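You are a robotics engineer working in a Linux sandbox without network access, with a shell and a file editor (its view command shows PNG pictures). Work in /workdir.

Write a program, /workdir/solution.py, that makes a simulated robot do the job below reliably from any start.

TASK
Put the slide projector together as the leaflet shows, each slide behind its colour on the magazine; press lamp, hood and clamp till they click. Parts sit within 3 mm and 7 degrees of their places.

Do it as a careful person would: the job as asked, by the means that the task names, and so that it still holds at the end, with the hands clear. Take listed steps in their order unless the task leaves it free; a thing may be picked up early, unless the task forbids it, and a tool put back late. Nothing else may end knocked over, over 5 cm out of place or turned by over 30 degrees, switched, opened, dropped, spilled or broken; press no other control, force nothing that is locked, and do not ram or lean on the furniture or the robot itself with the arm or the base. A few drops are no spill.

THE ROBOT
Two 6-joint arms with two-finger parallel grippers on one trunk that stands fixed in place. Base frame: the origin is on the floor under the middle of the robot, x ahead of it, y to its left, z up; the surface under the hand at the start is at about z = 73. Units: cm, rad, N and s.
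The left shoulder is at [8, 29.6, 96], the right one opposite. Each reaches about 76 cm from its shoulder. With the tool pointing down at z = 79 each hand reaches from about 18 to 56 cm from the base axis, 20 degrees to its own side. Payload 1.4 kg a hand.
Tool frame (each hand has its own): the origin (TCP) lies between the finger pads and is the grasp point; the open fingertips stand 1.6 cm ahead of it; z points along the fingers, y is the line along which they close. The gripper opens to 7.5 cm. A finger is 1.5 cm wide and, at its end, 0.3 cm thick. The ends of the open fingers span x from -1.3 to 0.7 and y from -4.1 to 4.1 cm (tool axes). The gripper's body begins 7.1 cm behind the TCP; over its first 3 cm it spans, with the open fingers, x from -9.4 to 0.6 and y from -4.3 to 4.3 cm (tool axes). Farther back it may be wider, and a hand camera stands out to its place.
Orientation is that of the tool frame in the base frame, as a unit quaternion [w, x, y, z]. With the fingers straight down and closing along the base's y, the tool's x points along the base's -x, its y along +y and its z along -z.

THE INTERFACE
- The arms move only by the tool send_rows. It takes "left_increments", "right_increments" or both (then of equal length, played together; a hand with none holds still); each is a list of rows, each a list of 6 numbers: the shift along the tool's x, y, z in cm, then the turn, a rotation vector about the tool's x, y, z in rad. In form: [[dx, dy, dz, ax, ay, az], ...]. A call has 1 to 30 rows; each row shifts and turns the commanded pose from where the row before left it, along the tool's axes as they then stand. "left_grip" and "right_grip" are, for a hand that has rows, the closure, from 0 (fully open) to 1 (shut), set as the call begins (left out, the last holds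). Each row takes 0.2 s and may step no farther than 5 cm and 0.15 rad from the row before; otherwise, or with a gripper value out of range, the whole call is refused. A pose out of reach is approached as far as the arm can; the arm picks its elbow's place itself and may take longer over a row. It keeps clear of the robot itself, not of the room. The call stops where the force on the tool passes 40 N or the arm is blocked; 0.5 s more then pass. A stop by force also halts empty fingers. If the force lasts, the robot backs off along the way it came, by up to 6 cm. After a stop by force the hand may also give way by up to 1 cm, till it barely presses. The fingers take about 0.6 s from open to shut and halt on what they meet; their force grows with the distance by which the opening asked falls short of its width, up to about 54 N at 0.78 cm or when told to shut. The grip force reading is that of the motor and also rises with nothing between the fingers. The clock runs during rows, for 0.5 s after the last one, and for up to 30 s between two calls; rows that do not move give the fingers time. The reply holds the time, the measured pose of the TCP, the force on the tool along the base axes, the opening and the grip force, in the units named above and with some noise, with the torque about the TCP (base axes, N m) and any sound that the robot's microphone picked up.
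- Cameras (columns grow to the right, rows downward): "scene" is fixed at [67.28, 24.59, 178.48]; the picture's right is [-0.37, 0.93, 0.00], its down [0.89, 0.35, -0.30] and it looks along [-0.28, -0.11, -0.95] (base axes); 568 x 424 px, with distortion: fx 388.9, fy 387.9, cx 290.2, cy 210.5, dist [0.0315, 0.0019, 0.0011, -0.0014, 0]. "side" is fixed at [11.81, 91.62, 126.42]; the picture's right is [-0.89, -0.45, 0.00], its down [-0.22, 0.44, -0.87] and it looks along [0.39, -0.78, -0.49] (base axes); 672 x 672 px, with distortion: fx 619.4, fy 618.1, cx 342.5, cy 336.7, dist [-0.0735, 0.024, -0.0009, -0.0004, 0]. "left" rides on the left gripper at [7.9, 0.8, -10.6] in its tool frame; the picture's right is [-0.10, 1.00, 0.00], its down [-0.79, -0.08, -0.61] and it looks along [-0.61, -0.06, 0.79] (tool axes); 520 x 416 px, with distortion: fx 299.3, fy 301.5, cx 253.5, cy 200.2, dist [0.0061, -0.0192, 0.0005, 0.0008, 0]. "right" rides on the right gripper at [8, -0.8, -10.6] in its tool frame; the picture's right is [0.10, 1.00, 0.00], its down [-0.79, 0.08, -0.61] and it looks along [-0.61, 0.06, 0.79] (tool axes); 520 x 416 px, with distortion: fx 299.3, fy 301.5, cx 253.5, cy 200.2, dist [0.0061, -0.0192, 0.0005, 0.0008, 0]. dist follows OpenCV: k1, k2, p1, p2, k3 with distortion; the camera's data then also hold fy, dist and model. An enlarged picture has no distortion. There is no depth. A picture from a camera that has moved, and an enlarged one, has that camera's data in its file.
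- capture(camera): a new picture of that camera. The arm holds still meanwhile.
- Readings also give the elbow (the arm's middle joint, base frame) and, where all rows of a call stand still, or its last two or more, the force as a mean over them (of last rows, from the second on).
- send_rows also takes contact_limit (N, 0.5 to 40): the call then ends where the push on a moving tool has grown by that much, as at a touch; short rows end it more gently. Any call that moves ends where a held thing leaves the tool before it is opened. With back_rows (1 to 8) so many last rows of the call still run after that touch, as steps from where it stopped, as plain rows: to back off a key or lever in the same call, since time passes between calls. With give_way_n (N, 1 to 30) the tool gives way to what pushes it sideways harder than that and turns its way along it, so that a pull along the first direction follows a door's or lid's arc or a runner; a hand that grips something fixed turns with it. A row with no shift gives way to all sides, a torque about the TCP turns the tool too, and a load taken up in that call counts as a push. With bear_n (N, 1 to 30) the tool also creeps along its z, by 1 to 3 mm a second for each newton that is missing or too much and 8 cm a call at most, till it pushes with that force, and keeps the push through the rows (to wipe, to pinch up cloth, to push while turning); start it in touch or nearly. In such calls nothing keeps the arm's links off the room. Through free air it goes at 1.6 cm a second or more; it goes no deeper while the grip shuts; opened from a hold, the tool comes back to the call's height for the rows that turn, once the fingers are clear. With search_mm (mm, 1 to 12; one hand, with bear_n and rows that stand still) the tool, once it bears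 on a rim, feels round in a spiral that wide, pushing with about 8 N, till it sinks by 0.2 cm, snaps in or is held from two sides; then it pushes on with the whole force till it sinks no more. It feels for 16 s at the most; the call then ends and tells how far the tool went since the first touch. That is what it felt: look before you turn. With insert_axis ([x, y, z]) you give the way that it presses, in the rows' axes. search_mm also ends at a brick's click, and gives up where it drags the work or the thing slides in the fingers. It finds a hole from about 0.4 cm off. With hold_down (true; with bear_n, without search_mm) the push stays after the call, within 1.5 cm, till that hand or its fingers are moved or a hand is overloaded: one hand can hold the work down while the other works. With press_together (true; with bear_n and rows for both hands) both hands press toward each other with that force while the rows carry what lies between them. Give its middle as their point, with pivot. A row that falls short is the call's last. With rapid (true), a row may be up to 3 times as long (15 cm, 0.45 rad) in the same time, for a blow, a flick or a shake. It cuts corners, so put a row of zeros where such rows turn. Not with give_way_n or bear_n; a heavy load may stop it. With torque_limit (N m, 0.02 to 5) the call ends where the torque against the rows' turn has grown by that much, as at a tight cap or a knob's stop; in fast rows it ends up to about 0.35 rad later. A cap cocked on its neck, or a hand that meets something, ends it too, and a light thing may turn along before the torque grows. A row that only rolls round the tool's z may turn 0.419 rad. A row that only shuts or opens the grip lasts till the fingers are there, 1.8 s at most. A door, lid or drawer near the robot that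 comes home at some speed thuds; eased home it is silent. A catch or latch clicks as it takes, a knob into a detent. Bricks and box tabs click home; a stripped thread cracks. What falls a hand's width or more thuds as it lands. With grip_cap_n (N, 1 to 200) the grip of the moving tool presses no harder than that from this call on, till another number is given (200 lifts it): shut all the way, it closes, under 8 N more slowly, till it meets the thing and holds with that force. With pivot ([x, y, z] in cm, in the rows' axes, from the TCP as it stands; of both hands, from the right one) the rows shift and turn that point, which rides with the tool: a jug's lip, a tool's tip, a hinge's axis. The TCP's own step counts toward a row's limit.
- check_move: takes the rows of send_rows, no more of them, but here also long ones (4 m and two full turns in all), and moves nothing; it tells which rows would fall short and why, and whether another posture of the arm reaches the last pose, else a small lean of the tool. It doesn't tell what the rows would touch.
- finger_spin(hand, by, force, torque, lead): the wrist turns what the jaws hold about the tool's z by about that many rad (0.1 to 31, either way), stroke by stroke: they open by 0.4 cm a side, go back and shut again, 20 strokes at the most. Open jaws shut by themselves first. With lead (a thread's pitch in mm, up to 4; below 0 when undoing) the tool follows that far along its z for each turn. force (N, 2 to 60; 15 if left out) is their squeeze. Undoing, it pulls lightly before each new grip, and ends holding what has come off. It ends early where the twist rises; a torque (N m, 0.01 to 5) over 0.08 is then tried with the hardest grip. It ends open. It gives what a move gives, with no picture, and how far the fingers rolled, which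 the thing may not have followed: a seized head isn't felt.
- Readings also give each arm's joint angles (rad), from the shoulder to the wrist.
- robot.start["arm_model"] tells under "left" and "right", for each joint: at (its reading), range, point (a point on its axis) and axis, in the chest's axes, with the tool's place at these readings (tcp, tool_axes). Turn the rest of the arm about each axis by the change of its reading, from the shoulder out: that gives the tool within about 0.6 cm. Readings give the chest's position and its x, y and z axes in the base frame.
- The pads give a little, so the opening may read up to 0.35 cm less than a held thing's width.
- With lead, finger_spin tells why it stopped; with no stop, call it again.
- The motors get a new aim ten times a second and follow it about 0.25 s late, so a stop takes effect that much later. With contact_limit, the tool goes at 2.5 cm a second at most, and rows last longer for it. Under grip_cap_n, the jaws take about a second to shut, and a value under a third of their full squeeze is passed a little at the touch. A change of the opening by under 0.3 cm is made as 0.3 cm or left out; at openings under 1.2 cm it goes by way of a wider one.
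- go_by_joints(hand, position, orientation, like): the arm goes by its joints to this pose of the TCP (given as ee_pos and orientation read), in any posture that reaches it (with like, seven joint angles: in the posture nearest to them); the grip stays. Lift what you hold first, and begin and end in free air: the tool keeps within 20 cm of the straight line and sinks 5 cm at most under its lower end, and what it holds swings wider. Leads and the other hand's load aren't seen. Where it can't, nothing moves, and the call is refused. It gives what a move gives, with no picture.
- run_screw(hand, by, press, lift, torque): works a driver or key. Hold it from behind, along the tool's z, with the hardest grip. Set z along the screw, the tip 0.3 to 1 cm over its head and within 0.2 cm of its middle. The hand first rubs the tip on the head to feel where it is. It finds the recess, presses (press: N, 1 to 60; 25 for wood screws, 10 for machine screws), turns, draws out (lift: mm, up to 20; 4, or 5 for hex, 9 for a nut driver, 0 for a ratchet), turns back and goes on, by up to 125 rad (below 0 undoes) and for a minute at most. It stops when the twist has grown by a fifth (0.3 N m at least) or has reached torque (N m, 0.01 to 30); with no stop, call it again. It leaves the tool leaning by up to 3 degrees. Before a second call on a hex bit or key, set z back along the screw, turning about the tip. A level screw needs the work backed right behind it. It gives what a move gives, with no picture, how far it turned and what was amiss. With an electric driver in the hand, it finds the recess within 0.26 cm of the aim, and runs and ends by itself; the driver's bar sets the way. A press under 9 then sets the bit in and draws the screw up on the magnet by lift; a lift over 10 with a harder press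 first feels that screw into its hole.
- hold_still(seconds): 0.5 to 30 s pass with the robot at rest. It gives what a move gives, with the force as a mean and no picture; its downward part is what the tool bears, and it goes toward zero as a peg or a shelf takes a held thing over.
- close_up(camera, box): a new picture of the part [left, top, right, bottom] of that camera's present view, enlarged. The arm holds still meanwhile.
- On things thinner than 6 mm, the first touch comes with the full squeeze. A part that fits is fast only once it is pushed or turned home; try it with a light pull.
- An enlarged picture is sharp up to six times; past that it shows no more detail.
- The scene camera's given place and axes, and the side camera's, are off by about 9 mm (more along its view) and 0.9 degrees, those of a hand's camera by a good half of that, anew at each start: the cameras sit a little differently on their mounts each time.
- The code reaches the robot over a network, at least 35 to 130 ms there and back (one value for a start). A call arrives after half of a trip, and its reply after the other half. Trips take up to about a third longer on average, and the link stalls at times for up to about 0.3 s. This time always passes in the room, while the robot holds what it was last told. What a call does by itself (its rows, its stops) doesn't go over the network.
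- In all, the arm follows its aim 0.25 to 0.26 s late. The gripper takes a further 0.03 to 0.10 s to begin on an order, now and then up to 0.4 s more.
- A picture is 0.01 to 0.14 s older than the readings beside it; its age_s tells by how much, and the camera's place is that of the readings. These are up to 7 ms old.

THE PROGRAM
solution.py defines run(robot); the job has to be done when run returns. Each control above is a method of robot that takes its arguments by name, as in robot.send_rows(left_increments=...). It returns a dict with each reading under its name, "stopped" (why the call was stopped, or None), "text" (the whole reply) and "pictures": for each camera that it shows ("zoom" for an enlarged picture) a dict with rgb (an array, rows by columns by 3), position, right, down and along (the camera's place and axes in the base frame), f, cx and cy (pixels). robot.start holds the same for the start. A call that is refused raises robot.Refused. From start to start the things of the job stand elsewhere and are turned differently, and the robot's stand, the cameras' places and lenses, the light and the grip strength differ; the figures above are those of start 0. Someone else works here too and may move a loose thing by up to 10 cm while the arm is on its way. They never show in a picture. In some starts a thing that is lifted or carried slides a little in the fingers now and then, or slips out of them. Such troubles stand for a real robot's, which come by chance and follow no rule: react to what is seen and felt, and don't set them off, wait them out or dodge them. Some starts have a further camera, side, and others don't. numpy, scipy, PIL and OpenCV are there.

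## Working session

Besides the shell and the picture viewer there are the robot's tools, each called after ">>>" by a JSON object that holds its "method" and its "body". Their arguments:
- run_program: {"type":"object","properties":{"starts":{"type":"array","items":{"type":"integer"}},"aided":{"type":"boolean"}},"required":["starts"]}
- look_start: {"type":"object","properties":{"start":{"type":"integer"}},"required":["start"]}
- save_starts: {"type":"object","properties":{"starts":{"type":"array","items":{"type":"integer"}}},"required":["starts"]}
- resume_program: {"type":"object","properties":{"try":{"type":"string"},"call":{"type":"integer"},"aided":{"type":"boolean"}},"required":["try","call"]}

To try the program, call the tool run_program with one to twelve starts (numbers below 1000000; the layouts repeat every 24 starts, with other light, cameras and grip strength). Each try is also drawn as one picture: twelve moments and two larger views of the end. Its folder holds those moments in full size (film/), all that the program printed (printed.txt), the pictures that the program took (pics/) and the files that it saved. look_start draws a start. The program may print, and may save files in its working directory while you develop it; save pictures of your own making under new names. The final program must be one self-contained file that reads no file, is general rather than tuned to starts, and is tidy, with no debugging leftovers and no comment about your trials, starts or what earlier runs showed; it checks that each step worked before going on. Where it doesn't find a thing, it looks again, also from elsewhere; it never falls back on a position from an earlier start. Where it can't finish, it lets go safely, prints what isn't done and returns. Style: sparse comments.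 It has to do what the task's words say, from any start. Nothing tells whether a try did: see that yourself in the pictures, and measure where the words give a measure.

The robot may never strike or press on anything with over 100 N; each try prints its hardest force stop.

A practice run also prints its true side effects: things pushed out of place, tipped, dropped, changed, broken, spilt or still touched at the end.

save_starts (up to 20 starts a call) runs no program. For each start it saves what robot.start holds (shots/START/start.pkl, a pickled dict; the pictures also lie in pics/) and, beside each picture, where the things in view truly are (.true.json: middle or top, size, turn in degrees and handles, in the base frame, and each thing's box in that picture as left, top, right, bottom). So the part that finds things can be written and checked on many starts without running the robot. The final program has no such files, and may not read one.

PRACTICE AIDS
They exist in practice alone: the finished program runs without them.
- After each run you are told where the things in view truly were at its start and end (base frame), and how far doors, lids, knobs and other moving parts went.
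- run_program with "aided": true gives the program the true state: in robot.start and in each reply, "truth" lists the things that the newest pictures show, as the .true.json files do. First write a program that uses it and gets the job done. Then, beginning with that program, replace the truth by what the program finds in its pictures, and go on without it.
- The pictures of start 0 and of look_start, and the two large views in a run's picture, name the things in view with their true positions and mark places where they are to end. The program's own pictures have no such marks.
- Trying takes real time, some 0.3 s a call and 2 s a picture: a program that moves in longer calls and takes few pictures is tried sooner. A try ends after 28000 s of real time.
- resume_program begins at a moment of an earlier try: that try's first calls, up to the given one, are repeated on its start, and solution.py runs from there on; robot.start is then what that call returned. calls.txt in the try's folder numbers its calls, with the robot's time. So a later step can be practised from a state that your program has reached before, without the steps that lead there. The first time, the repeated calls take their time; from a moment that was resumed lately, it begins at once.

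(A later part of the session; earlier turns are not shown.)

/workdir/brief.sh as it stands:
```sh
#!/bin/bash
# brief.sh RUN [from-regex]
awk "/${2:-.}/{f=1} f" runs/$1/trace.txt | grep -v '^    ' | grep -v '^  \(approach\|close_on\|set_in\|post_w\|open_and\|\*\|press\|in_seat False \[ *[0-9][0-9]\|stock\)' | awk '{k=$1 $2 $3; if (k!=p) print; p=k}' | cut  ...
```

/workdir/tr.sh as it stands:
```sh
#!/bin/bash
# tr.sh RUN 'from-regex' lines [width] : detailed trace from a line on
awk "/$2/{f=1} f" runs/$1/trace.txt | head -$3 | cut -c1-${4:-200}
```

>>> {"method": "run_program", "body": {"starts": [77,85,86,88,90,91,93,94,95]}}

```text
start 77: the program ran to its end; ended at 1533 s after 751 calls; force stops 0; side effects: none; picture: runs/028_start77/film.png
truly, at the start (base frame, cm): slide projector middle [59.3, 7.2, 77.8], turned -89.0 degrees; lamp mirror middle [49.0, 42.5, 76.3], turned -90.0 degrees; condenser middle [56.6, 34.1, 76.3], turned -4.0 degrees; heat filter middle [49.0, 27.5, 76.3], turned -90.0 degrees; condenser middle [49.2, 49.8, 73.7], turned -56.0 degrees; projection lens middle [67.8, -17.7, 76.3], turned -91.0 degrees; slide magazine middle [57.8, -21.8, 75.1], turned -91.0 degrees; green slide middle [47.8, -21.4, 76.3], turned -91.0 degrees; red slide middle [47.9, -12.4, 76.3], turned -91.0 degrees; white slide middle [47.7, -30.4, 76.3], turned -91.0 degrees; blue slide middle [47.8, -24.4, 76.3], turned -91.0 degrees; yellow slide middle [47.8, -18.4, 76.3], turned -91.0 degrees; purple slide middle [47.7, -27.4, 76.3], turned -91.0 degrees; orange slide middle [47.9, -15.4, 76.3], turned -91.0 degrees; projector lamp middle [56.0, 26.9, 74.9], turned 98.0 degrees; lamp hood middle [76.1, 38.3, 78.0], turned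 -128.0 degrees
truly, at the end (base frame, cm): slide projector middle [49.0, 4.4, 77.8], turned -98.0 degrees; lamp mirror middle [54.6, 14.6, 79.3], turned -99.0 degrees; condenser middle [53.7, 8.7, 79.3], turned -98.0 degrees; heat filter middle [53.4, 6.5, 79.3], turned -99.0 degrees; condenser middle [53.1, 4.4, 79.3], turned 82.0 degrees; projection lens middle [67.8, -17.7, 76.3], turned -91.0 degrees; slide magazine middle [57.8, -21.8, 75.1], turned -91.0 degrees; green slide middle [47.8, -21.4, 76.3], turned -91.0 degrees; red slide middle [47.9, -12.4, 76.3], turned -91.0 degrees; white slide middle [47.7, -30.4, 76.3], turned -91.0 degrees; blue slide middle [47.8, -24.4, 76.3], turned -91.0 degrees; yellow slide middle [47.8, -18.4, 76.3], turned -91.0 degrees; purple slide middle [47.7, -27.4, 76.3], turned -91.0 degrees; orange slide middle [47.9, -15.4, 76.3], turned -91.0 degrees; projector lamp middle [54.2, 11.8, 79.0], turned 99.0 degrees; lamp hood middle [53.8, 9.5, 80.3], turned -98.0 degrees
the condenser 2 has slid in the fingers
the condenser 2 has slid in the fingers
the left arm was held up
found optics tray[58.7 36.6 74.1] filter[48.4 28.8 76.3] condenser 2[53.9 35.6 74.8] missing []
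shove hood F=4.0 [75.3 40.6 78. ] to [71.4 48.9 78. ] by -11
found hood[75.8 40.9 77.8] missing []
shove hood F=4.0 [75.8 40.9 77.9] to [72.  49.1 77.9] by -11
found hood[76.3 41.  77.7] missing []
the lens could not be fitted
Not done: lens, clamp, magazine, red, orange, yellow, green, blue, purple, white
cpu 204 calls 751

start 85: the program ran to its end; ended at 1400 s after 674 calls; force stops 0; side effects: none; picture: runs/028_start85/film.png
truly, at the start (base frame, cm): slide projector middle [54.8, 0.6, 77.8], turned 24.0 degrees; lamp mirror middle [44.0, 37.5, 76.3], turned -90.0 degrees; condenser middle [46.3, 40.4, 76.3], turned -93.0 degrees; heat filter middle [44.0, 22.5, 76.3], turned -90.0 degrees; condenser middle [49.5, 31.8, 76.3], turned -103.0 degrees; projection lens middle [64.5, -10.1, 75.2], turned -7.0 degrees; slide magazine middle [54.0, -28.3, 75.1], turned -90.0 degrees; green slide middle [44.0, -28.0, 76.3], turned -90.0 degrees; red slide middle [44.0, -19.0, 76.3], turned -90.0 degrees; white slide middle [44.0, -37.0, 76.3], turned -90.0 degrees; blue slide middle [44.0, -31.0, 76.3], turned -90.0 degrees; yellow slide middle [44.0, -25.0, 76.3], turned -90.0 degrees; purple slide middle [44.0, -34.0, 76.3], turned -90.0 degrees; orange slide middle [44.0, -22.0, 76.3], turned -90.0 degrees; projector lamp middle [58.5, 14.4, 74.1], turned -31.0 degrees; lamp hood middle [65.7, 23.1, 78.1], turned 2.0 degrees
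truly, at the end (base frame, cm): slide projector middle [50.8, 0.4, 77.8], turned 36.0 degrees; lamp mirror middle [39.5, -2.8, 79.3], turned 36.0 degrees; condenser middle [48.0, 3.3, 79.3], turned -144.0 degrees; heat filter middle [46.2, 2.0, 79.3], turned -144.0 degrees; condenser middle [44.4, 0.7, 79.3], turned -144.0 degrees; projection lens middle [55.8, 8.9, 79.3], turned 35.0 degrees; slide magazine middle [55.1, -2.4, 77.3], turned 36.0 degrees; green slide middle [50.8, -5.5, 78.9], turned 36.0 degrees; red slide middle [52.0, -4.6, 78.9], turned 36.0 degrees; white slide middle [53.2, -3.7, 78.9], turned 36.0 degrees; blue slide middle [54.5, -2.9, 78.9], turned 36.0 degrees; yellow slide middle [55.6, -2.0, 78.9], turned 36.0 degrees; purple slide middle [56.9, -1.1, 78.9], turned 36.0 degrees; orange slide middle [58.1, -0.3, 78.9], turned -144.0 degrees; projector lamp middle [41.9, -1.1, 79.0], turned -167.0 degrees; lamp hood middle [43.8, 0.2, 80.3], turned 35.0 degrees
The projector is put together.
cpu 115 calls 674

start 86: the program ran to its end; ended at 1364 s after 672 calls; force stops 0; side effects: none; picture: runs/028_start86/film.png
truly, at the start (base frame, cm): slide projector middle [54.0, 0.5, 77.8], turned -4.0 degrees; lamp mirror middle [44.4, 40.1, 76.3], turned -90.0 degrees; condenser middle [43.8, 37.4, 75.8], turned -102.0 degrees; heat filter middle [44.3, 25.0, 76.3], turned -90.0 degrees; condenser middle [53.6, 39.1, 76.3], turned -60.0 degrees; projection lens middle [64.9, -17.8, 76.0], turned -164.0 degrees; slide magazine middle [52.8, -27.8, 75.1], turned -91.0 degrees; green slide middle [42.8, -27.4, 76.3], turned -91.0 degrees; red slide middle [42.9, -18.4, 76.3], turned -91.0 degrees; white slide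 middle [42.7, -36.4, 76.3], turned -91.0 degrees; blue slide middle [42.8, -30.4, 76.3], turned -91.0 degrees; yellow slide middle [42.9, -24.4, 76.3], turned -91.0 degrees; purple slide middle [42.8, -33.4, 76.3], turned -91.0 degrees; orange slide middle [42.9, -21.4, 76.3], turned -91.0 degrees; projector lamp middle [46.3, 21.7, 74.9], turned -135.0 degrees; lamp hood middle [61.0, 22.0, 78.1], turned -130.0 degrees
truly, at the end (base frame, cm): slide projector middle [48.8, -4.1, 77.8], turned 0.0 degrees; lamp mirror middle [37.9, -0.1, 79.3], turned 0.0 degrees; condenser middle [48.3, -0.1, 79.3], turned 180.0 degrees; heat filter middle [46.1, -0.1, 79.3], turned 179.0 degrees; condenser middle [43.9, -0.1, 79.3], turned 0.0 degrees; projection lens middle [57.9, -0.2, 79.3], turned -1.0 degrees; slide magazine middle [50.5, -9.0, 77.3], turned 0.0 degrees; green slide middle [45.3, -8.9, 78.9], turned 0.0 degrees; red slide middle [46.7, -9.0, 78.9], turned 0.0 degrees; white slide middle [48.3, -9.0, 78.9], turned 0.0 degrees; blue slide middle [49.7, -9.0, 78.9], turned 0.0 degrees; yellow slide middle [51.3, -9.0, 78.9], turned 0.0 degrees; purple slide middle [52.8, -9.0, 78.9], turned 0.0 degrees; orange slide middle [54.2, -9.0, 78.9], turned 0.0 degrees; projector lamp middle [40.8, -0.1, 79.0], turned -110.0 degrees; lamp hood middle [43.1, -0.1, 80.3], turned -1.0 degrees
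the condenser 1 is not where it was
found hood[58.9 23.1 78.1] condenser 2[42.4 38.7 74.6] condenser 1[54.  35.5 74.7] missing []
The projector is put together.
cpu 117 calls 672

start 88: the program ran to its end; ended at 1485 s after 779 calls; force stops 0; side effects: none; picture: runs/028_start88/film.png
truly, at the start (base frame, cm): slide projector middle [49.9, -0.3, 77.8], turned -92.0 degrees; lamp mirror middle [39.0, 37.5, 76.3], turned -90.0 degrees; condenser middle [50.3, 35.6, 76.3], turned 5.0 degrees; heat filter middle [39.0, 22.5, 76.3], turned -90.0 degrees; condenser middle [44.1, 44.6, 73.7], turned -161.0 degrees; projection lens middle [59.4, -25.1, 76.3], turned -93.0 degrees; slide magazine middle [49.2, -28.8, 75.1], turned -93.0 degrees; green slide middle [39.3, -27.9, 76.3], turned -93.0 degrees; red slide middle [39.8, -18.9, 76.3], turned -93.0 degrees; white slide middle [38.7, -36.9, 76.3], turned -93.0 degrees; blue slide middle [39.1, -30.9, 76.3], turned -93.0 degrees; yellow slide middle [39.4, -24.9, 76.3], turned -93.0 degrees; purple slide middle [38.9, -33.9, 76.3], turned -93.0 degrees; orange slide middle [39.6, -21.9, 76.3], turned -93.0 degrees; projector lamp middle [57.9, 15.3, 74.1], turned 127.0 degrees; lamp hood middle [65.5, 31.5, 78.0], turned -98.0 degrees
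truly, at the end (base frame, cm): slide projector middle [43.3, -1.8, 77.8], turned -92.0 degrees; lamp mirror middle [47.6, 9.1, 79.3], turned -92.0 degrees; condenser middle [47.3, -1.3, 79.3], turned 87.0 degrees; heat filter middle [47.4, 0.9, 79.3], turned -93.0 degrees; condenser middle [47.5, 3.1, 79.3], turned -92.0 degrees; projection lens middle [47.0, -10.8, 79.3], turned -92.0 degrees; slide magazine middle [38.4, -3.3, 77.3], turned -92.0 degrees; green slide middle [38.6, 1.9, 78.9], turned -92.0 degrees; red slide middle [38.5, 0.4, 78.9], turned -92.0 degrees; white slide middle [38.5, -1.1, 78.9], turned -92.0 degrees; blue slide middle [38.4, -2.6, 78.9], turned -92.0 degrees; yellow slide middle [38.4, -4.0, 78.9], turned -92.0 degrees; purple slide middle [38.4, -5.5, 78.9], turned -92.0 degrees; orange slide middle [38.2, -7.0, 78.9], turned -92.0 degrees; lamp hood middle [47.5, 3.9, 80.3], turned -92.0 degrees; lens clamp middle [47.0, -10.3, 80.2], turned -92.0 degrees
shove hood F=4.0 [65.5 32.2 78. ] to [57.1 32.6 78. ] by -15
found hood[65.8 31.5 77.9] missing []
shove hood F=4.0 [65.8 31.4 77.9] to [57.8 35.1 77.9] by -13
found hood[65.9 30.7 77.9] missing []
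shove hood F=4.0 [65.9 30.7 77.9] to [58.  34.4 77.9] by -13
found hood[66.3 30.  77.9] missing []
shove hood F=4.0 [66.4 30.1 77.9] to [58.4 33.7 77.9] by -14
found hood[67.7 29.5 77.9] missing []
found missing []
The projector is put together.
cpu 146 calls 779

start 90: the program ran to its end; ended at 1077 s after 572 calls; force stops 0; side effects: none; picture: runs/028_start90/film.png
truly, at the start (base frame, cm): slide projector middle [54.3, 16.0, 77.8], turned -92.0 degrees; lamp mirror middle [45.3, 51.1, 76.3], turned -87.0 degrees; condenser middle [59.8, 40.7, 76.3], turned 156.0 degrees; heat filter middle [46.0, 36.2, 76.3], turned -87.0 degrees; condenser middle [55.2, 58.7, 73.7], turned -128.0 degrees; projection lens middle [67.2, -3.8, 76.0], turned 114.0 degrees; slide magazine middle [52.6, -11.9, 75.1], turned -96.0 degrees; green slide middle [42.7, -10.6, 76.3], turned -96.0 degrees; red slide middle [43.6, -1.6, 76.3], turned -96.0 degrees; white slide middle [41.8, -19.5, 76.3], turned -96.0 degrees; blue slide middle [42.4, -13.6, 76.3], turned -96.0 degrees; yellow slide middle [43.0, -7.6, 76.3], turned -96.0 degrees; purple slide middle [42.1, -16.6, 76.3], turned -96.0 degrees; orange slide middle [43.3, -4.6, 76.3], turned -96.0 degrees; projector lamp middle [52.0, 35.1, 74.9], turned -16.0 degrees; lamp hood middle [70.4, 46.1, 78.1], turned 103.0 degrees
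truly, at the end (base frame, cm): slide projector middle [45.6, 15.1, 77.8], turned -100.0 degrees; lamp mirror middle [51.4, 25.2, 79.3], turned -100.0 degrees; condenser middle [50.4, 19.3, 79.3], turned 80.0 degrees; heat filter middle [50.0, 17.2, 79.3], turned -100.0 degrees; condenser middle [49.6, 15.0, 79.3], turned -100.0 degrees; projection lens middle [73.5, -0.9, 75.2], turned 99.0 degrees; slide magazine middle [52.6, -11.9, 75.1], turned -96.0 degrees; green slide middle [42.7, -10.6, 76.3], turned -96.0 degrees; red slide middle [43.6, -1.6, 76.3], turned -96.0 degrees; white slide middle [41.8, -19.5, 76.3], turned -96.0 degrees; blue slide middle [42.4, -13.6, 76.3], turned -96.0 degrees; yellow slide middle [43.0, -7.6, 76.3], turned -96.0 degrees; purple slide middle [42.1, -16.6, 76.3], turned -96.0 degrees; orange slide middle [43.3, -4.6, 76.3], turned -96.0 degrees; projector lamp middle [50.9, 22.4, 79.0], turned -160.0 degrees; lamp hood middle [50.5, 20.1, 80.3], turned -100.0 degrees
shove hood F=4.0 [70.6 46.1 78.1] to [62.7 42.5 78.1] by 14
found hood[70.5 45.9 78.2] missing []
shove hood F=4.0 [70.5 45.9 78.1] to [62.6 42.4 78.1] by 14
found hood[70.2 45.8 78.2] missing []
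shove hood F=4.0 [70.2 45.8 78.1] to [62.2 42.3 78.1] by 14
found hood[70.  45.7 78.2] missing []
shove hood F=4.0 [70.  45.7 78.1] to [62.  42.2 78.1] by 14
found hood[69.8 45.6 78.1] missing []
the lens could not be fitted
Not done: lens, clamp, magazine, red, orange, yellow, green, blue, purple, white
cpu 178 calls 572

start 91: the program ran to its end; ended at 1355 s after 675 calls; force stops 0; side effects: none; picture: runs/028_start91/film.png
truly, at the start (base frame, cm): slide projector middle [47.8, 4.4, 77.8], turned -95.0 degrees; lamp mirror middle [34.0, 42.5, 76.3], turned -90.0 degrees; condenser middle [56.4, 45.3, 76.3], turned -140.0 degrees; heat filter middle [34.0, 27.5, 76.3], turned -90.0 degrees; condenser middle [41.3, 46.5, 75.5], turned 88.0 degrees; projection lens middle [54.0, -19.1, 76.3], turned -90.0 degrees; slide magazine middle [44.0, -23.3, 75.1], turned -90.0 degrees; green slide middle [34.0, -23.0, 76.3], turned -90.0 degrees; red slide middle [34.0, -14.0, 76.3], turned -90.0 degrees; white slide middle [34.0, -32.0, 76.3], turned -90.0 degrees; blue slide middle [34.0, -26.0, 76.3], turned -90.0 degrees; yellow slide middle [34.0, -20.0, 76.3], turned -90.0 degrees; purple slide middle [34.0, -29.0, 76.3], turned -90.0 degrees; orange slide middle [34.0, -17.0, 76.3], turned -90.0 degrees; projector lamp middle [51.8, 19.2, 74.1], turned 75.0 degrees; lamp hood middle [61.6, 34.6, 77.9], turned 172.0 degrees
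truly, at the end (base frame, cm): slide projector middle [47.8, 4.4, 77.8], turned -95.0 degrees; lamp mirror middle [52.7, 15.0, 79.3], turned -95.0 degrees; condenser middle [52.2, 9.1, 79.3], turned -95.0 degrees; heat filter middle [52.0, 6.9, 79.3], turned -95.0 degrees; condenser middle [51.8, 4.7, 79.3], turned 85.0 degrees; projection lens middle [50.9, -4.9, 79.3], turned -95.0 degrees; slide magazine middle [42.9, 3.1, 77.3], turned -95.0 degrees; green slide middle [43.4, 8.4, 78.9], turned -95.0 degrees; red slide middle [43.3, 6.9, 78.9], turned -95.0 degrees; white slide middle [43.1, 5.4, 78.9], turned -95.0 degrees; blue slide middle [43.0, 3.9, 78.9], turned -95.0 degrees; yellow slide middle [42.8, 2.4, 78.9], turned -95.0 degrees; purple slide middle [42.7, 0.9, 78.9], turned -95.0 degrees; orange slide middle [42.6, -0.6, 78.9], turned -95.0 degrees; projector lamp middle [52.5, 12.2, 79.0], turned -51.0 degrees; lamp hood middle [52.3, 9.9, 80.3], turned -95.0 degrees
no click hood
no click hood
The projector is put together.
cpu 99 calls 675

start 93: the program ran to its end; ended at 1435 s after 705 calls; force stops 0; side effects: none; picture: runs/028_start93/film.png
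truly, at the start (base frame, cm): slide projector middle [51.2, 1.1, 77.8], turned -97.0 degrees; lamp mirror middle [39.9, 38.4, 76.3], turned -94.0 degrees; condenser middle [46.2, 37.9, 76.3], turned -6.0 degrees; heat filter middle [38.8, 23.4, 76.3], turned -94.0 degrees; condenser middle [46.6, 27.6, 76.3], turned 137.0 degrees; projection lens middle [58.0, -23.7, 76.3], turned -90.0 degrees; slide magazine middle [48.1, -27.9, 75.1], turned -90.0 degrees; green slide middle [38.1, -27.7, 76.3], turned -90.0 degrees; red slide middle [38.1, -18.7, 76.3], turned -90.0 degrees; white slide middle [38.1, -36.7, 76.3], turned -90.0 degrees; blue slide middle [38.1, -30.7, 76.3], turned -90.0 degrees; yellow slide middle [38.1, -24.7, 76.3], turned -90.0 degrees; purple slide middle [38.1, -33.7, 76.3], turned -90.0 degrees; orange slide middle [38.1, -21.7, 76.3], turned -90.0 degrees; projector lamp middle [54.3, 23.9, 74.9], turned 124.0 degrees; lamp hood middle [62.0, 28.5, 78.1], turned -103.0 degrees
truly, at the end (base frame, cm): slide projector middle [45.4, 0.4, 77.8], turned -94.0 degrees; lamp mirror middle [50.2, 11.0, 79.3], turned -94.0 degrees; condenser middle [49.5, 0.7, 79.3], turned -94.0 degrees; heat filter middle [49.6, 2.9, 79.3], turned -94.0 degrees; condenser middle [49.7, 5.1, 79.3], turned 86.0 degrees; projection lens middle [48.8, -8.9, 79.3], turned -94.0 degrees; slide magazine middle [40.5, -1.1, 77.3], turned -94.0 degrees; green slide middle [40.9, 4.2, 78.9], turned -94.0 degrees; red slide middle [40.8, 2.7, 78.9], turned -94.0 degrees; white slide middle [40.7, 1.1, 78.9], turned -94.0 degrees; blue slide middle [40.6, -0.4, 78.9], turned -94.0 degrees; yellow slide middle [40.5, -1.8, 78.9], turned -94.0 degrees; purple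 slide middle [40.4, -3.4, 78.9], turned -94.0 degrees; orange slide middle [40.3, -4.9, 78.9], turned -94.0 degrees; projector lamp middle [50.0, 8.2, 79.0], turned 93.0 degrees; lamp hood middle [49.8, 5.9, 80.3], turned -94.0 degrees
found projector[49.2  0.9 77.8] missing []
the lamp has slid in the fingers
shove hood F=0.0 [62.9 28.2 78.1] to [57.7 20.4 78.1] by -18
found hood[59.7 18.8 78.3] missing []
The projector is put together.
cpu 113 calls 705

start 94: the program ran to its end; ended at 1328 s after 560 calls; force stops 0; side effects: none; picture: runs/028_start94/film.png
truly, at the start (base frame, cm): slide projector middle [62.5, 2.4, 77.8], turned -97.0 degrees; lamp mirror middle [49.0, 37.5, 76.3], turned -90.0 degrees; condenser middle [48.6, 43.6, 73.7], turned 6.0 degrees; heat filter middle [49.0, 22.5, 76.3], turned -90.0 degrees; condenser middle [61.1, 43.8, 73.8], turned 90.0 degrees; projection lens middle [77.8, -7.6, 75.2], turned 159.0 degrees; slide magazine middle [59.0, -28.3, 75.1], turned -90.0 degrees; green slide middle [49.0, -28.0, 76.3], turned -90.0 degrees; red slide middle [49.0, -19.0, 76.3], turned -90.0 degrees; white slide middle [49.0, -37.0, 76.3], turned -90.0 degrees; blue slide middle [49.0, -31.0, 76.3], turned -90.0 degrees; yellow slide middle [49.0, -25.0, 76.3], turned -90.0 degrees; purple slide middle [49.0, -34.0, 76.3], turned -90.0 degrees; orange slide middle [49.0, -22.0, 76.3], turned -90.0 degrees; projector lamp middle [51.6, 25.5, 74.9], turned 91.0 degrees; lamp hood middle [74.2, 30.6, 78.1], turned 42.0 degrees
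truly, at the end (base frame, cm): slide projector middle [53.0, 0.9, 77.8], turned -106.0 degrees; lamp mirror middle [59.9, 10.4, 79.3], turned -106.0 degrees; condenser middle [57.1, 0.4, 79.3], turned -106.0 degrees; heat filter middle [57.6, 2.5, 79.3], turned -106.0 degrees; condenser middle [58.2, 4.7, 79.3], turned 74.0 degrees; projection lens middle [77.8, -7.6, 75.2], turned 159.0 degrees; slide magazine middle [59.0, -28.3, 75.1], turned -90.0 degrees; green slide middle [49.0, -28.0, 76.3], turned -90.0 degrees; red slide middle [49.0, -19.0, 76.3], turned -90.0 degrees; white slide middle [49.0, -37.0, 76.3], turned -90.0 degrees; blue slide middle [49.0, -31.0, 76.3], turned -90.0 degrees; yellow slide middle [49.0, -25.0, 76.3], turned -90.0 degrees; purple slide middle [49.0, -34.0, 76.3], turned -90.0 degrees; orange slide middle [49.0, -22.0, 76.3], turned -90.0 degrees; projector lamp middle [59.1, 7.6, 79.0], turned -159.0 degrees; lamp hood middle [58.6, 36.4, 78.1], turned 35.0 degrees
the condenser 2 is not where it was
found condenser 2[48.1 43.7 73.9] missing []
shove hood F=4.0 [73.8 30.8 78.1] to [67.5 36.3 78.1] by -15
found hood[72.7 29.9 78. ] missing []
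shove hood F=4.0 [72.7 29.9 78. ] to [67.6 27.5 78. ] by 5
found hood[72.7 29.9 78. ] missing []
shove hood F=4.0 [72.7 29.9 78. ] to [64.3 32.5 78. ] by 5
found hood[66.5 33.7 78. ] missing []
the hood could not be fitted
Not done: hood, lens, clamp, magazine, red, orange, yellow, green, blue, purple, white
cpu 300 calls 560

start 95: the program ran to its end; ended at 1541 s after 710 calls; force stops 0; side effects: none; picture: runs/028_start95/film.png
truly, at the start (base frame, cm): slide projector middle [55.0, 11.3, 77.8], turned -172.0 degrees; lamp mirror middle [44.7, 46.3, 76.3], turned -93.0 degrees; condenser middle [58.2, 37.1, 76.3], turned -164.0 degrees; heat filter middle [44.0, 31.3, 76.3], turned -93.0 degrees; condenser middle [54.0, 48.8, 76.3], turned 52.0 degrees; projection lens middle [64.2, -12.6, 76.3], turned -92.0 degrees; slide magazine middle [54.1, -16.4, 75.1], turned -92.0 degrees; green slide middle [44.1, -15.7, 76.3], turned -92.0 degrees; red slide middle [44.5, -6.7, 76.3], turned -92.0 degrees; white slide middle [43.8, -24.7, 76.3], turned -92.0 degrees; blue slide middle [44.0, -18.7, 76.3], turned -92.0 degrees; yellow slide middle [44.2, -12.7, 76.3], turned -92.0 degrees; purple slide middle [43.9, -21.7, 76.3], turned -92.0 degrees; orange slide middle [44.4, -9.7, 76.3], turned -92.0 degrees; projector lamp middle [54.1, 33.3, 76.8], turned -93.0 degrees; lamp hood middle [66.4, 38.0, 78.1], turned 93.0 degrees
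truly, at the end (base frame, cm): slide projector middle [50.1, 14.3, 77.8], turned -171.0 degrees; lamp mirror middle [61.6, 12.0, 79.3], turned -171.0 degrees; condenser middle [55.7, 11.1, 79.3], turned -171.0 degrees; heat filter middle [53.5, 10.7, 79.3], turned -171.0 degrees; condenser middle [51.4, 10.4, 79.3], turned 9.0 degrees; projection lens middle [41.8, 9.0, 79.3], turned -171.0 degrees; slide magazine middle [47.6, 18.7, 77.3], turned -171.0 degrees; green slide middle [52.9, 19.5, 78.9], turned -171.0 degrees; red slide middle [51.4, 19.2, 78.9], turned -171.0 degrees; white slide middle [49.9, 19.0, 78.9], turned -171.0 degrees; blue slide middle [48.4, 18.8, 78.9], turned -172.0 degrees; yellow slide middle [47.0, 18.6, 78.9], turned -171.0 degrees; purple slide middle [45.5, 18.3, 78.9], turned -171.0 degrees; orange slide middle [43.9, 18.1, 78.9], turned -171.0 degrees; projector lamp middle [58.8, 11.6, 79.0], turned -170.0 degrees; lamp hood middle [56.5, 11.2, 80.3], turned -171.0 degrees
shove hood F=4.0 [65.8 38.4 78.1] to [57.3 42.2 78.1] by -10
found hood[59.  41.8 78.2] missing []
The projector is put together.
cpu 137 calls 710
```

```bash
cd /workdir; ./brief.sh 028_start77 '== hood' | head -40; ./brief.sh 028_start90 '== hood' | sed -n 13,32p;  ./brief.sh 028_start94 '== hood' | head -34
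```

```text
 == hood (call 408, t=918.4)
  plan stroke L [-5.    8.66  0.  ] F=4.0 tilt 45 cost=5.22 1.6s
shove hood F=4.0 [75.3 40.6 78. ] to [71.4 48.9 78. ] by -11
found hood[75.8 40.9 77.8] missing []
  plan stroke L [-5.    8.66  0.  ] F=4.0 tilt 45 cost=5.32 1.8s
shove hood F=4.0 [75.8 40.9 77.9] to [72.  49.1 77.9] by -11
found hood[76.3 41.  77.7] missing []
  plan_pick L g=658 w=2.90 cost=12.78 skew=-24 tilts 57>60 via [49.01 52.   73.  ] up [0. 0. 1.] 0.5s
  plan_place L g=0 w=3.00 cost=9.63 skew=0 tilts 0>61 via [49.01 52.   73.  ] up [0. 0. 1.] 0.3s
  plan_pick L g=180 w=2.90 cost=3.87 skew=0 tilts 9>8 via [53.  42.  73.8] up [0. 0. 1.] 0.3s
  plan_place L g=0 w=2.96 cost=3.85 skew=0 tilts 0>8 via [53.  42.  73.8] up [0. 0. 1.] 0.3s
the place for the hood is no longer free
  plan_place L g=0 w=2.96 cost=4.28 skew=0 tilts 0>8 via [47. 58. 73.] up [0. 0. 1.] 0.2s
  plan_pick L g=209 w=2.90 cost=1.19 skew=0 tilts 30>30  0.0s
  plan_place L g=0 w=3.00 cost=0.59 skew=0 tilts 0>32  0.0s
  in_seat True [0.1  0.16 0.7 ] [-5.78  4.12  3.16]
  clicked True
  in_seat True [0.12 0.06 0.28] [-5.81  4.07  3.06]
 == lens (call 554, t=1239.3)
  plan_pick R g=656 w=4.30 cost=2.02 skew=0 tilts 45>24  0.3s
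  plan_pick L g=0 w=3.82 cost=inf skew=0 tilts 0>0  0.5s
there is no way to take the lens
found slide tray[ 59.2 -19.9  74.6] red[ 48.5 -11.   76.3] orange[ 48.6 -14.   76.3] yellow[ 48.6 -17.   76.3] green[ 48.7 -20.   76.3] blue[ 48.7 -23.   76.3] purple[ 48
  plan_pick R g=651 w=4.30 cost=9.14 skew=0 tilts 40>25 via [45.   16.   78.21] up [0. 0. 1.] 0.8s
  plan_pick L g=0 w=3.82 cost=inf skew=0 tilts 0>0  0.5s
there is no way to take the lens
found slide tray[ 59.1 -19.8  74.7] red[ 48.5 -11.   76.3] orange[ 48.5 -14.   76.3] yellow[ 48.6 -17.   76.3] green[ 48.6 -20.   76.3] blue[ 48.6 -23.   76.3] purple[ 48
  plan_pick R g=656 w=4.30 cost=2.04 skew=0 tilts 45>24  0.3s
  plan_pick L g=0 w=3.82 cost=inf skew=0 tilts 0>0  0.5s
there is no way to take the lens
found slide tray[ 59.1 -19.9  74.6] red[ 48.4 -11.   76.3] orange[ 48.5 -14.   76.3] yellow[ 48.5 -17.   76.3] green[ 48.6 -20.   76.3] blue[ 48.6 -23.   76.3] purple[ 48
  plan_pick L g=0 w=3.82 cost=inf skew=0 tilts 0>0  1.1s
there is no way to take the lens
found slide tray[ 59.  -19.9  74.7] red[ 48.4 -11.   76.3] orange[ 48.5 -14.   76.3] yellow[ 48.5 -17.   76.3] green[ 48.6 -20.   76.3] blue[ 48.6 -23.   76.3] purple[ 48
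  plan_pick R g=656 w=4.30 cost=2.01 skew=0 tilts 45>24  0.3s
  plan_pick R g=436 w=4.36 cost=6.54 skew=0 tilts 22>8 via [ 51.   -26.    76.01] up [0. 0. 1.] 0.8s
the magazine is not where it was
found slide tray[ 59.1 -19.8  74.7] red[ 48.5 -11.   76.3] orange[ 48.6 -14.   76.3] yellow[ 48.6 -17.   76.3] green[ 48.6 -20.   76.3] blue[ 48.7 -23.   76.3] purple[ 48
  plan_pick R g=656 w=4.30 cost=2.09 skew=0 tilts 44>24  0.2s
  plan_pick L g=0 w=3.82 cost=inf skew=0 tilts 0>0  0.5s
found hood[69.8 45.6 78.1] missing []
  plan_pick L g=232 w=2.90 cost=10.11 skew=36 tilts 68>68 via [41.01 60.   73.  ] up [0. 0. 1.] 0.3s
  plan_place L g=0 w=3.04 cost=5.64 skew=0 tilts 0>67 via [43. 64. 73.] up [0. 0. 1.] 0.3s
  plan_pick L g=27 w=2.90 cost=1.01 skew=0 tilts 16>15  0.0s
  plan_place L g=0 w=2.97 cost=0.75 skew=0 tilts 0>17  0.0s
  in_seat True [0.08 0.18 0.56] [-5.82  4.01  3.18]
  clicked True
  in_seat True [0.1  0.11 0.68] [-5.83  4.04  3.11]
 == lens (call 370, t=785.6)
  plan_pick R g=654 w=4.30 cost=2.33 skew=0 tilts 42>18  0.4s
the fingers did not close on the lens
found lens[73.8 -0.9 75.3] missing []
  plan_pick L g=666 w=4.30 cost=13.84 skew=48 tilts 58>60 via [55.   50.   76.01] up [0. 0. 1.] 1.7s
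  plan_pick L g=0 w=3.82 cost=inf skew=0 tilts 0>0  0.6s
there is no way to take the lens
found missing []
  plan_pick L g=0 w=3.82 cost=inf skew=0 tilts 0>0  0.6s
there is no way to take the lens
found missing []
  plan_pick L g=0 w=3.82 cost=inf skew=0 tilts 0>0  0.6s
 == hood (call 315, t=699.6)
  plan stroke L [-7.66  6.43  0.  ] F=4.0 tilt 40 cost=3.51 2.2s
shove hood F=4.0 [73.8 30.8 78.1] to [67.5 36.3 78.1] by -15
found hood[72.7 29.9 78. ] missing []
  plan stroke L [-8.46  3.08  0.  ] F=4.0 tilt 65 cost=2.87 2.4s
shove hood F=4.0 [72.7 29.9 78. ] to [67.6 27.5 78. ] by 5
found hood[72.7 29.9 78. ] missing []
  plan stroke L [-8.46  3.08  0.  ] F=4.0 tilt 65 cost=2.86 2.5s
shove hood F=4.0 [72.7 29.9 78. ] to [64.3 32.5 78. ] by 5
found hood[66.5 33.7 78. ] missing []
  plan stroke L [-8.  0.  0.] F=4.0 tilt 40 cost=1.50 3.0s
shove hood F=4.0 [66.5 33.7 78.1] to [58.5 33.9 78.1] by -3
found hood[59.1 33.9 78. ] missing []
  plan stroke L [ 0.99 -5.19  0.  ] F=0.0 tilt 40 cost=0.75 3.4s
shove hood F=0.0 [59.  33.8 78.1] to [58.4 31.3 78.1] by -17
found hood[59.4 31.3 78. ] missing []
  plan stroke L [-0.11  4.29  0.  ] F=0.0 tilt 40 cost=0.78 3.1s
shove hood F=0.0 [59.4 31.3 78.1] to [58.5 33.1 78.1] by 13
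found hood[59.4 33.2 78. ] missing []
  plan stroke L [ 0.59 -5.25  0.  ] F=0.0 tilt 40 cost=0.77 3.9s
shove hood F=0.0 [59.3 33.1 78.1] to [58.6 34.2 78.1] by 8
found hood[59.1 34.3 78. ] missing []
  plan stroke L [ 1.33 -6.12  0.  ] F=0.0 tilt 40 cost=0.74 3.8s
shove hood F=0.0 [59.1 34.2 78.1] to [58.4 31.1 78.1] by -21
found hood[59.8 31.1 78. ] missing []
  plan stroke L [-0.15  5.28  0.  ] F=0.0 tilt 40 cost=0.80 3.1s
shove hood F=0.0 [59.8 31.1 78.1] to [58.6 33.3 78.1] by 17
found hood[59.7 33.6 78. ] missing []
  plan stroke L [-1.25  4.11  0.  ] F=0.0 tilt 40 cost=0.81 3.6s
shove hood F=0.0 [59.7 33.5 78.1] to [58.4 35.  78.1] by 13
found hood[59.2 35.2 78.1] missing []
  plan stroke L [-1.51  2.93  0.  ] F=0.0 tilt 40 cost=0.78 3.2s
shove hood F=0.0 [59.2 35.2 78.1] to [57.7 36.4 78.1] by 13
found hood[58.1 36.7 78.1] missing []
```

```bash
cd /workdir && for r in 027_start64 028_start88 028_start90 028_start94 028_start95 028_start77; do echo $r; grep -A7 '^shove hood F=4' runs/$r/trace.txt | grep -E '^shove|^    #' | awk '/^shove/{n++; k=0; next} {k++; if (n<=3 && (k==1||k==2)) printf "%s | ", substr($0,index($0,"n=")); if (n<=3 && k==2) print ""}' | cut -c1-200; done; ./tr.sh 028_start77 '== lens' 12 220;  ./tr.sh 028_start90 '== lens' 18 220
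```

```text
027_start64
n=19 [64.36, 27.16, 85.93] F[2.0, -0.1, 0.2] op=4.0/0.1  | n=18 [66.73, 26.46, 82.09] F[0.3, -0.6, 0.2] op=0.0/42.3  | 
028_start88
n=19 [64.32, 27.08, 86.04] F[-2.7, 0.4, -0.9] op=4.0/0.0  | n=18 [66.79, 26.54, 82.06] F[-2.2, -0.4, 1.0] op=0.0/32.0  | 
n=19 [64.3, 26.17, 86.09] F[-2.7, -0.1, -0.9] op=4.0/0.0  | n=18 [66.76, 25.3, 82.51] F[0.5, -0.1, 1.4] op=0.0/31.3  | 
n=19 [64.24, 25.41, 86.04] F[-0.9, 0.2, -0.3] op=4.11/0.1  | n=18 [66.77, 24.76, 82.45] F[4.9, -1.5, -0.9] op=0.04/0.1  | 
028_start90
n=18 [67.76, 49.38, 85.76] F[-1.8, -0.5, 0.4] op=4.03/0.1  | n=19 [70.94, 51.55, 81.51] F[-1.0, -1.1, 0.2] op=0.0/22.4  | 
n=18 [67.42, 49.2, 85.7] F[-0.7, -0.4, 0.8] op=4.09/0.1  | n=19 [70.8, 51.38, 81.69] F[-1.4, -0.2, 0.0] op=0.0/9.1  | 
n=18 [67.49, 48.93, 86.38] F[1.3, 0.1, 0.3] op=4.03/0.0  | n=19 [70.38, 50.8, 81.59] F[-1.3, -0.6, 0.3] op=0.0/25.4  | 
028_start94
n=18 [68.11, 25.79, 86.42] F[3.1, -0.1, 0.4] op=4.04/0.0  | n=18 [71.15, 24.61, 83.18] F[-0.8, -0.3, 0.0] op=0.0/26.2  | 
n=18 [72.29, 32.9, 85.03] F[0.3, -0.4, -0.4] op=4.0/0.0  | n=18 [75.88, 33.89, 82.32] F[2.2, 0.0, -0.3] op=0.0/7.1  | 
n=12 [74.93, 26.99, 88.76] F[-3.8, 0.8, 0.7] op=4.0/0.1  | n=20 [77.61, 28.72, 82.39] F[1.2, -0.3, 0.0] op=0.0/31.6  | 
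028_start95
n=10 [66.98, 32.33, 87.71] F[-2.3, -0.5, 0.1] op=4.02/0.1  | n=18 [68.87, 32.95, 83.8] F[4.4, -1.1, 0.1] op=0.0/34.3  | 
028_start77
n=18 [70.59, 32.83, 87.05] F[-0.3, 0.0, 0.2] op=4.0/0.0  | n=18 [73.85, 32.03, 83.59] F[1.0, 0.1, -0.5] op=0.0/30.5  | 
n=18 [70.58, 33.31, 87.12] F[-0.9, -0.7, -0.3] op=4.03/0.1  | n=18 [73.97, 32.54, 83.65] F[-0.4, -0.9, -0.3] op=0.0/25.6  | 
 == lens (call 554, t=1239.3)
  in_seat False [20.49 -2.99  7.57] [19.14 21.79  3.32]
  plan_pick R g=656 w=4.30 cost=2.02 skew=0 tilts 45>24  0.3s
  approach (call 554)
  plan_pick R g=656 w=4.30 cost=2.02 skew=0 tilts 45>24  0.2s
    #555 t=1246.2 r n=27 [69.63, -22.3, 87.14] F[-1.4, 0.7, 0.6] op=5.22/0.1 
    @556 r   slide tra 0.58/213/c3 d=6.29,4.2;   magazine? 0.39/82/c1 d=0.00,0.0;  *lens 0.58/369/c2 d=1.18,1.4
  plan_pick L g=0 w=3.82 cost=inf skew=0 tilts 0>0  0.5s
    @557 r   magazine!! 0.19/744/c3 d=0.00,0.0;   slide tra 0.69/247/c23 d=0.67,0.5;   optics tr!! 0.03/41/c0 d=0.00,0.0;  *lens 0.60/327/c1 d=0.04,0.1
  plan_pick L g=0 w=3.82 cost=inf skew=0 tilts 0>0  0.5s
there is no way to take the lens
    #558 t=1253.7 l n=24 [14.23, 60.55, 101.34] F[0.2, -0.3, -0.4] op=7.47/0.0 
 == lens (call 370, t=785.6)
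  in_seat False [ 21.35  -3.31 145.73] [14.99 24.49  3.  ]
  plan_pick R g=654 w=4.30 cost=2.33 skew=0 tilts 42>18  0.4s
  approach (call 370)
  plan_pick R g=654 w=4.30 cost=2.33 skew=0 tilts 42>18  0.3s
    #371 t=793.6 l n=29 [14.19, 59.69, 100.92] F[-0.2, 0.6, 0.9] op=2.99/0.0 
    #372 t=798.0 r n=19 [62.04, -1.02, 88.84] F[2.0, 1.1, 1.0] op=5.19/0.0 
    @373 r   slide tra 0.62/603/c1 d=0.23,0.4;  *lens 0.64/275/c4 d=0.13,0.3
  plan_pick R g=654 w=4.30 cost=1.83 skew=0 tilts 42>18  0.3s
  close_on (call 373)
    #374 t=803.5 r n=21 [63.62, -0.98, 79.41] F[1.3, -0.4, -1.3] op=5.19/0.0 
    @375 r   slide tra 0.51/115/c1 d=0.17,0.1;  *lens 0.60/342/c3 d=0.14,0.5
    #376 t=808.3 r n=20 [65.44, -0.61, 77.25] F[-0.7, -0.5, 0.0] op=5.19/0.1 
    #377 t=810.9 r n=2 [65.45, -0.61, 77.17] F[0.0, 0.5, 0.5] op=0.0/21.6 
    #378 t=812.5 r n=2 [65.44, -0.62, 77.18] F[0.6, 0.3, 0.4] op=5.17/0.1 
the fingers did not close on the lens
    #379 t=813.3 r n=1 [65.46, -0.66, 77.17] F[-0.7, 0.3, 0.6] op=5.17/0.1 
    #380 t=817.1 r n=16 [62.2, -1.47, 87.74] F[1.1, 0.2, -0.8] op=5.17/0.0 
```

```bash
cd /workdir && ./brief.sh 028_start77 '== condenser 2' | head -24; n=$(grep -n 'was held up' runs/028_start77/trace.txt | head -1 | cut -d: -f1); sed -n "$((n-22)),$((n+12))p" runs/028_start77/trace.txt | cut -c1-210
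```

```text
 == condenser 2 (call 217, t=487.9)
  plan_pick L g=3876 w=5.00 cost=1.49 skew=0 tilts 37>45  0.2s
  plan_place L g=0 w=4.92 cost=0.60 skew=0 tilts 0>46  0.2s
the condenser 2 has slid in the fingers
  plan_place L g=0 w=4.92 cost=1.58 skew=0 tilts 0>58  0.2s
the condenser 2 has slid in the fingers
  plan_place L g=0 w=4.92 cost=1.06 skew=0 tilts 0>12 via [55.   36.   74.55] up [-1.  0.  0.] 8.3s
the left arm was held up
found optics tray[58.7 36.6 74.1] filter[48.4 28.8 76.3] condenser 2[53.9 35.6 74.8] missing []
  plan_pick L g=1405 w=5.00 cost=4.97 skew=0 tilts 52>45 via [59.  42.  76.3] up [ 0.  0. -1.] 2.4s
  plan_place L g=0 w=4.92 cost=3.72 skew=0 tilts 0>45 via [59.  42.  76.3] up [ 0.  0. -1.] 1.8s
  plan_pick L g=107 w=0.78 cost=0.31 skew=0 tilts 15>15  0.2s
  plan_place L g=0 w=0.70 cost=0.09 skew=0 tilts 0>16  0.2s
  in_seat True [ 0.03 -0.03  0.8 ] [-0.6   4.03  6.27]
 == filter (call 381, t=870.8)
  plan_pick L g=220 w=0.40 cost=0.16 skew=0 tilts 15>15  0.4s
  plan_place L g=0 w=0.33 cost=0.02 skew=0 tilts 0>15  0.3s
  in_seat True [ 0.03 -0.01  0.59] [-2.77  4.01  6.29]
 == hood (call 408, t=918.4)
  plan stroke L [-5.    8.66  0.  ] F=4.0 tilt 45 cost=5.22 1.6s
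shove hood F=4.0 [75.3 40.6 78. ] to [71.4 48.9 78. ] by -11
found hood[75.8 40.9 77.8] missing []
  plan stroke L [-5.    8.66  0.  ] F=4.0 tilt 45 cost=5.32 1.8s
shove hood F=4.0 [75.8 40.9 77.9] to [72.  49.1 77.9] by -11
    #299 t=688.3 l n=14 [55.48, 35.26, 86.14] F[0.3, 0.5, -0.3] op=4.92/30.9 
  post_witness (call 299)
    #300 t=691.1 r n=11 [48.47, 6.78, 93.94] F[-0.8, 0.8, -0.5] op=7.51/0.2 
    @301 l   optics tr 0.64/328/c1 d=0.10,0.2;  *condenser 0.41/353/c2 d=0.08,1.3
    @302 r   optics tr!! 0.28/313/c10 d=0.00,0.0;  *condenser!! 0.12/186/c3 d=0.00,0.0
    #303 t=694.2 l n=7 [55.22, 35.17, 77.35] F[-3.0, -1.2, -0.3] op=4.92/31.3 
    #304 t=697.8 l n=15 [55.76, 34.92, 77.08] F[-0.8, 1.0, 1.9] op=4.92/31.4 
    @305 l   optics tr 0.55/294/c1 d=0.19,0.2;  *condenser 0.44/277/c0 d=0.02,0.4
    @306 r   optics tr 0.43/248/c7 d=9.00,4.9;  *condenser!! 0.05/215/c1 d=0.00,0.0
    #307 t=702.4 l n=15 [55.73, 35.07, 77.01] F[-0.4, -0.7, 3.1] op=4.92/31.1 
    #308 t=706.0 l n=15 [55.67, 34.99, 76.92] F[0.9, 1.0, 4.9] op=4.92/31.2 
    #309 t=709.5 l n=15 [55.68, 35.0, 76.89] F[0.7, 1.3, 5.6] op=4.92/30.8 
    #310 t=713.4 l n=16 [55.62, 35.2, 76.32] F[-0.1, 1.0, 9.3] op=4.92/30.8 
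    feel left [0.38 0.16 1.51]
    #311 t=716.8 l n=14 [55.5, 35.23, 76.27] F[-0.3, 0.3, 10.0] op=4.92/31.2 
    bear [ 0.25  0.18 -0.08] [-0.3 -0.9  0.1]
  open_and_leave (call 311)
    #312 t=717.9 l n=3 [55.53, 35.17, 76.36] F[-1.6, 1.1, 7.1] op=4.92/31.1 
    #313 t=719.1 l n=2 [54.96, 35.56, 75.46] F[-0.2, 0.7, 4.7] op=5.62/0.1 
    #314 t=721.9 l n=11 [54.26, 36.01, 75.6] F[-0.8, -0.2, 1.5] op=5.62/0.3 
    #315 t=724.1 l n=8 [54.03, 36.13, 83.56] F[-2.1, -0.5, -1.2] op=5.62/0.0 
    #316 t=725.5 l n=4 [52.75, 36.37, 81.37] F[-0.8, 0.1, 0.1] op=5.62/0.0 
the left arm was held up
    #317 t=729.7 l n=18 [14.21, 60.36, 101.38] F[0.0, 0.3, 0.0] op=5.62/0.0 
    #318 t=736.1 r n=29 [16.3, -60.78, 102.03] F[0.6, -1.0, 0.1] op=7.51/0.1 
  stock @326
  *slide tra 0.65/510/c1 d=0.03,0.1
  *optics tr 0.74/410/c8 d=8.83,4.7
  *projector 0.46/900/c0 d=0.00,0.0
found optics tray[58.7 36.6 74.1] filter[48.4 28.8 76.3] condenser 2[53.9 35.6 74.8] missing []
  in_seat False [29.71 -4.48 90.26] [-30.18   1.21   1.84]
  plan_pick L g=1405 w=5.00 cost=4.97 skew=0 tilts 52>45 via [59.  42.  76.3] up [ 0.  0. -1.] 2.4s
  approach (call 326)
  plan_pick L g=1405 w=5.00 cost=4.97 skew=0 tilts 52>45 via [59.  42.  76.3] up [ 0.  0. -1.] 2.4s
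    #327 t=748.9 l n=19 [52.07, 31.9, 87.59] F[0.1, 0.2, -0.8] op=5.92/0.0 
```

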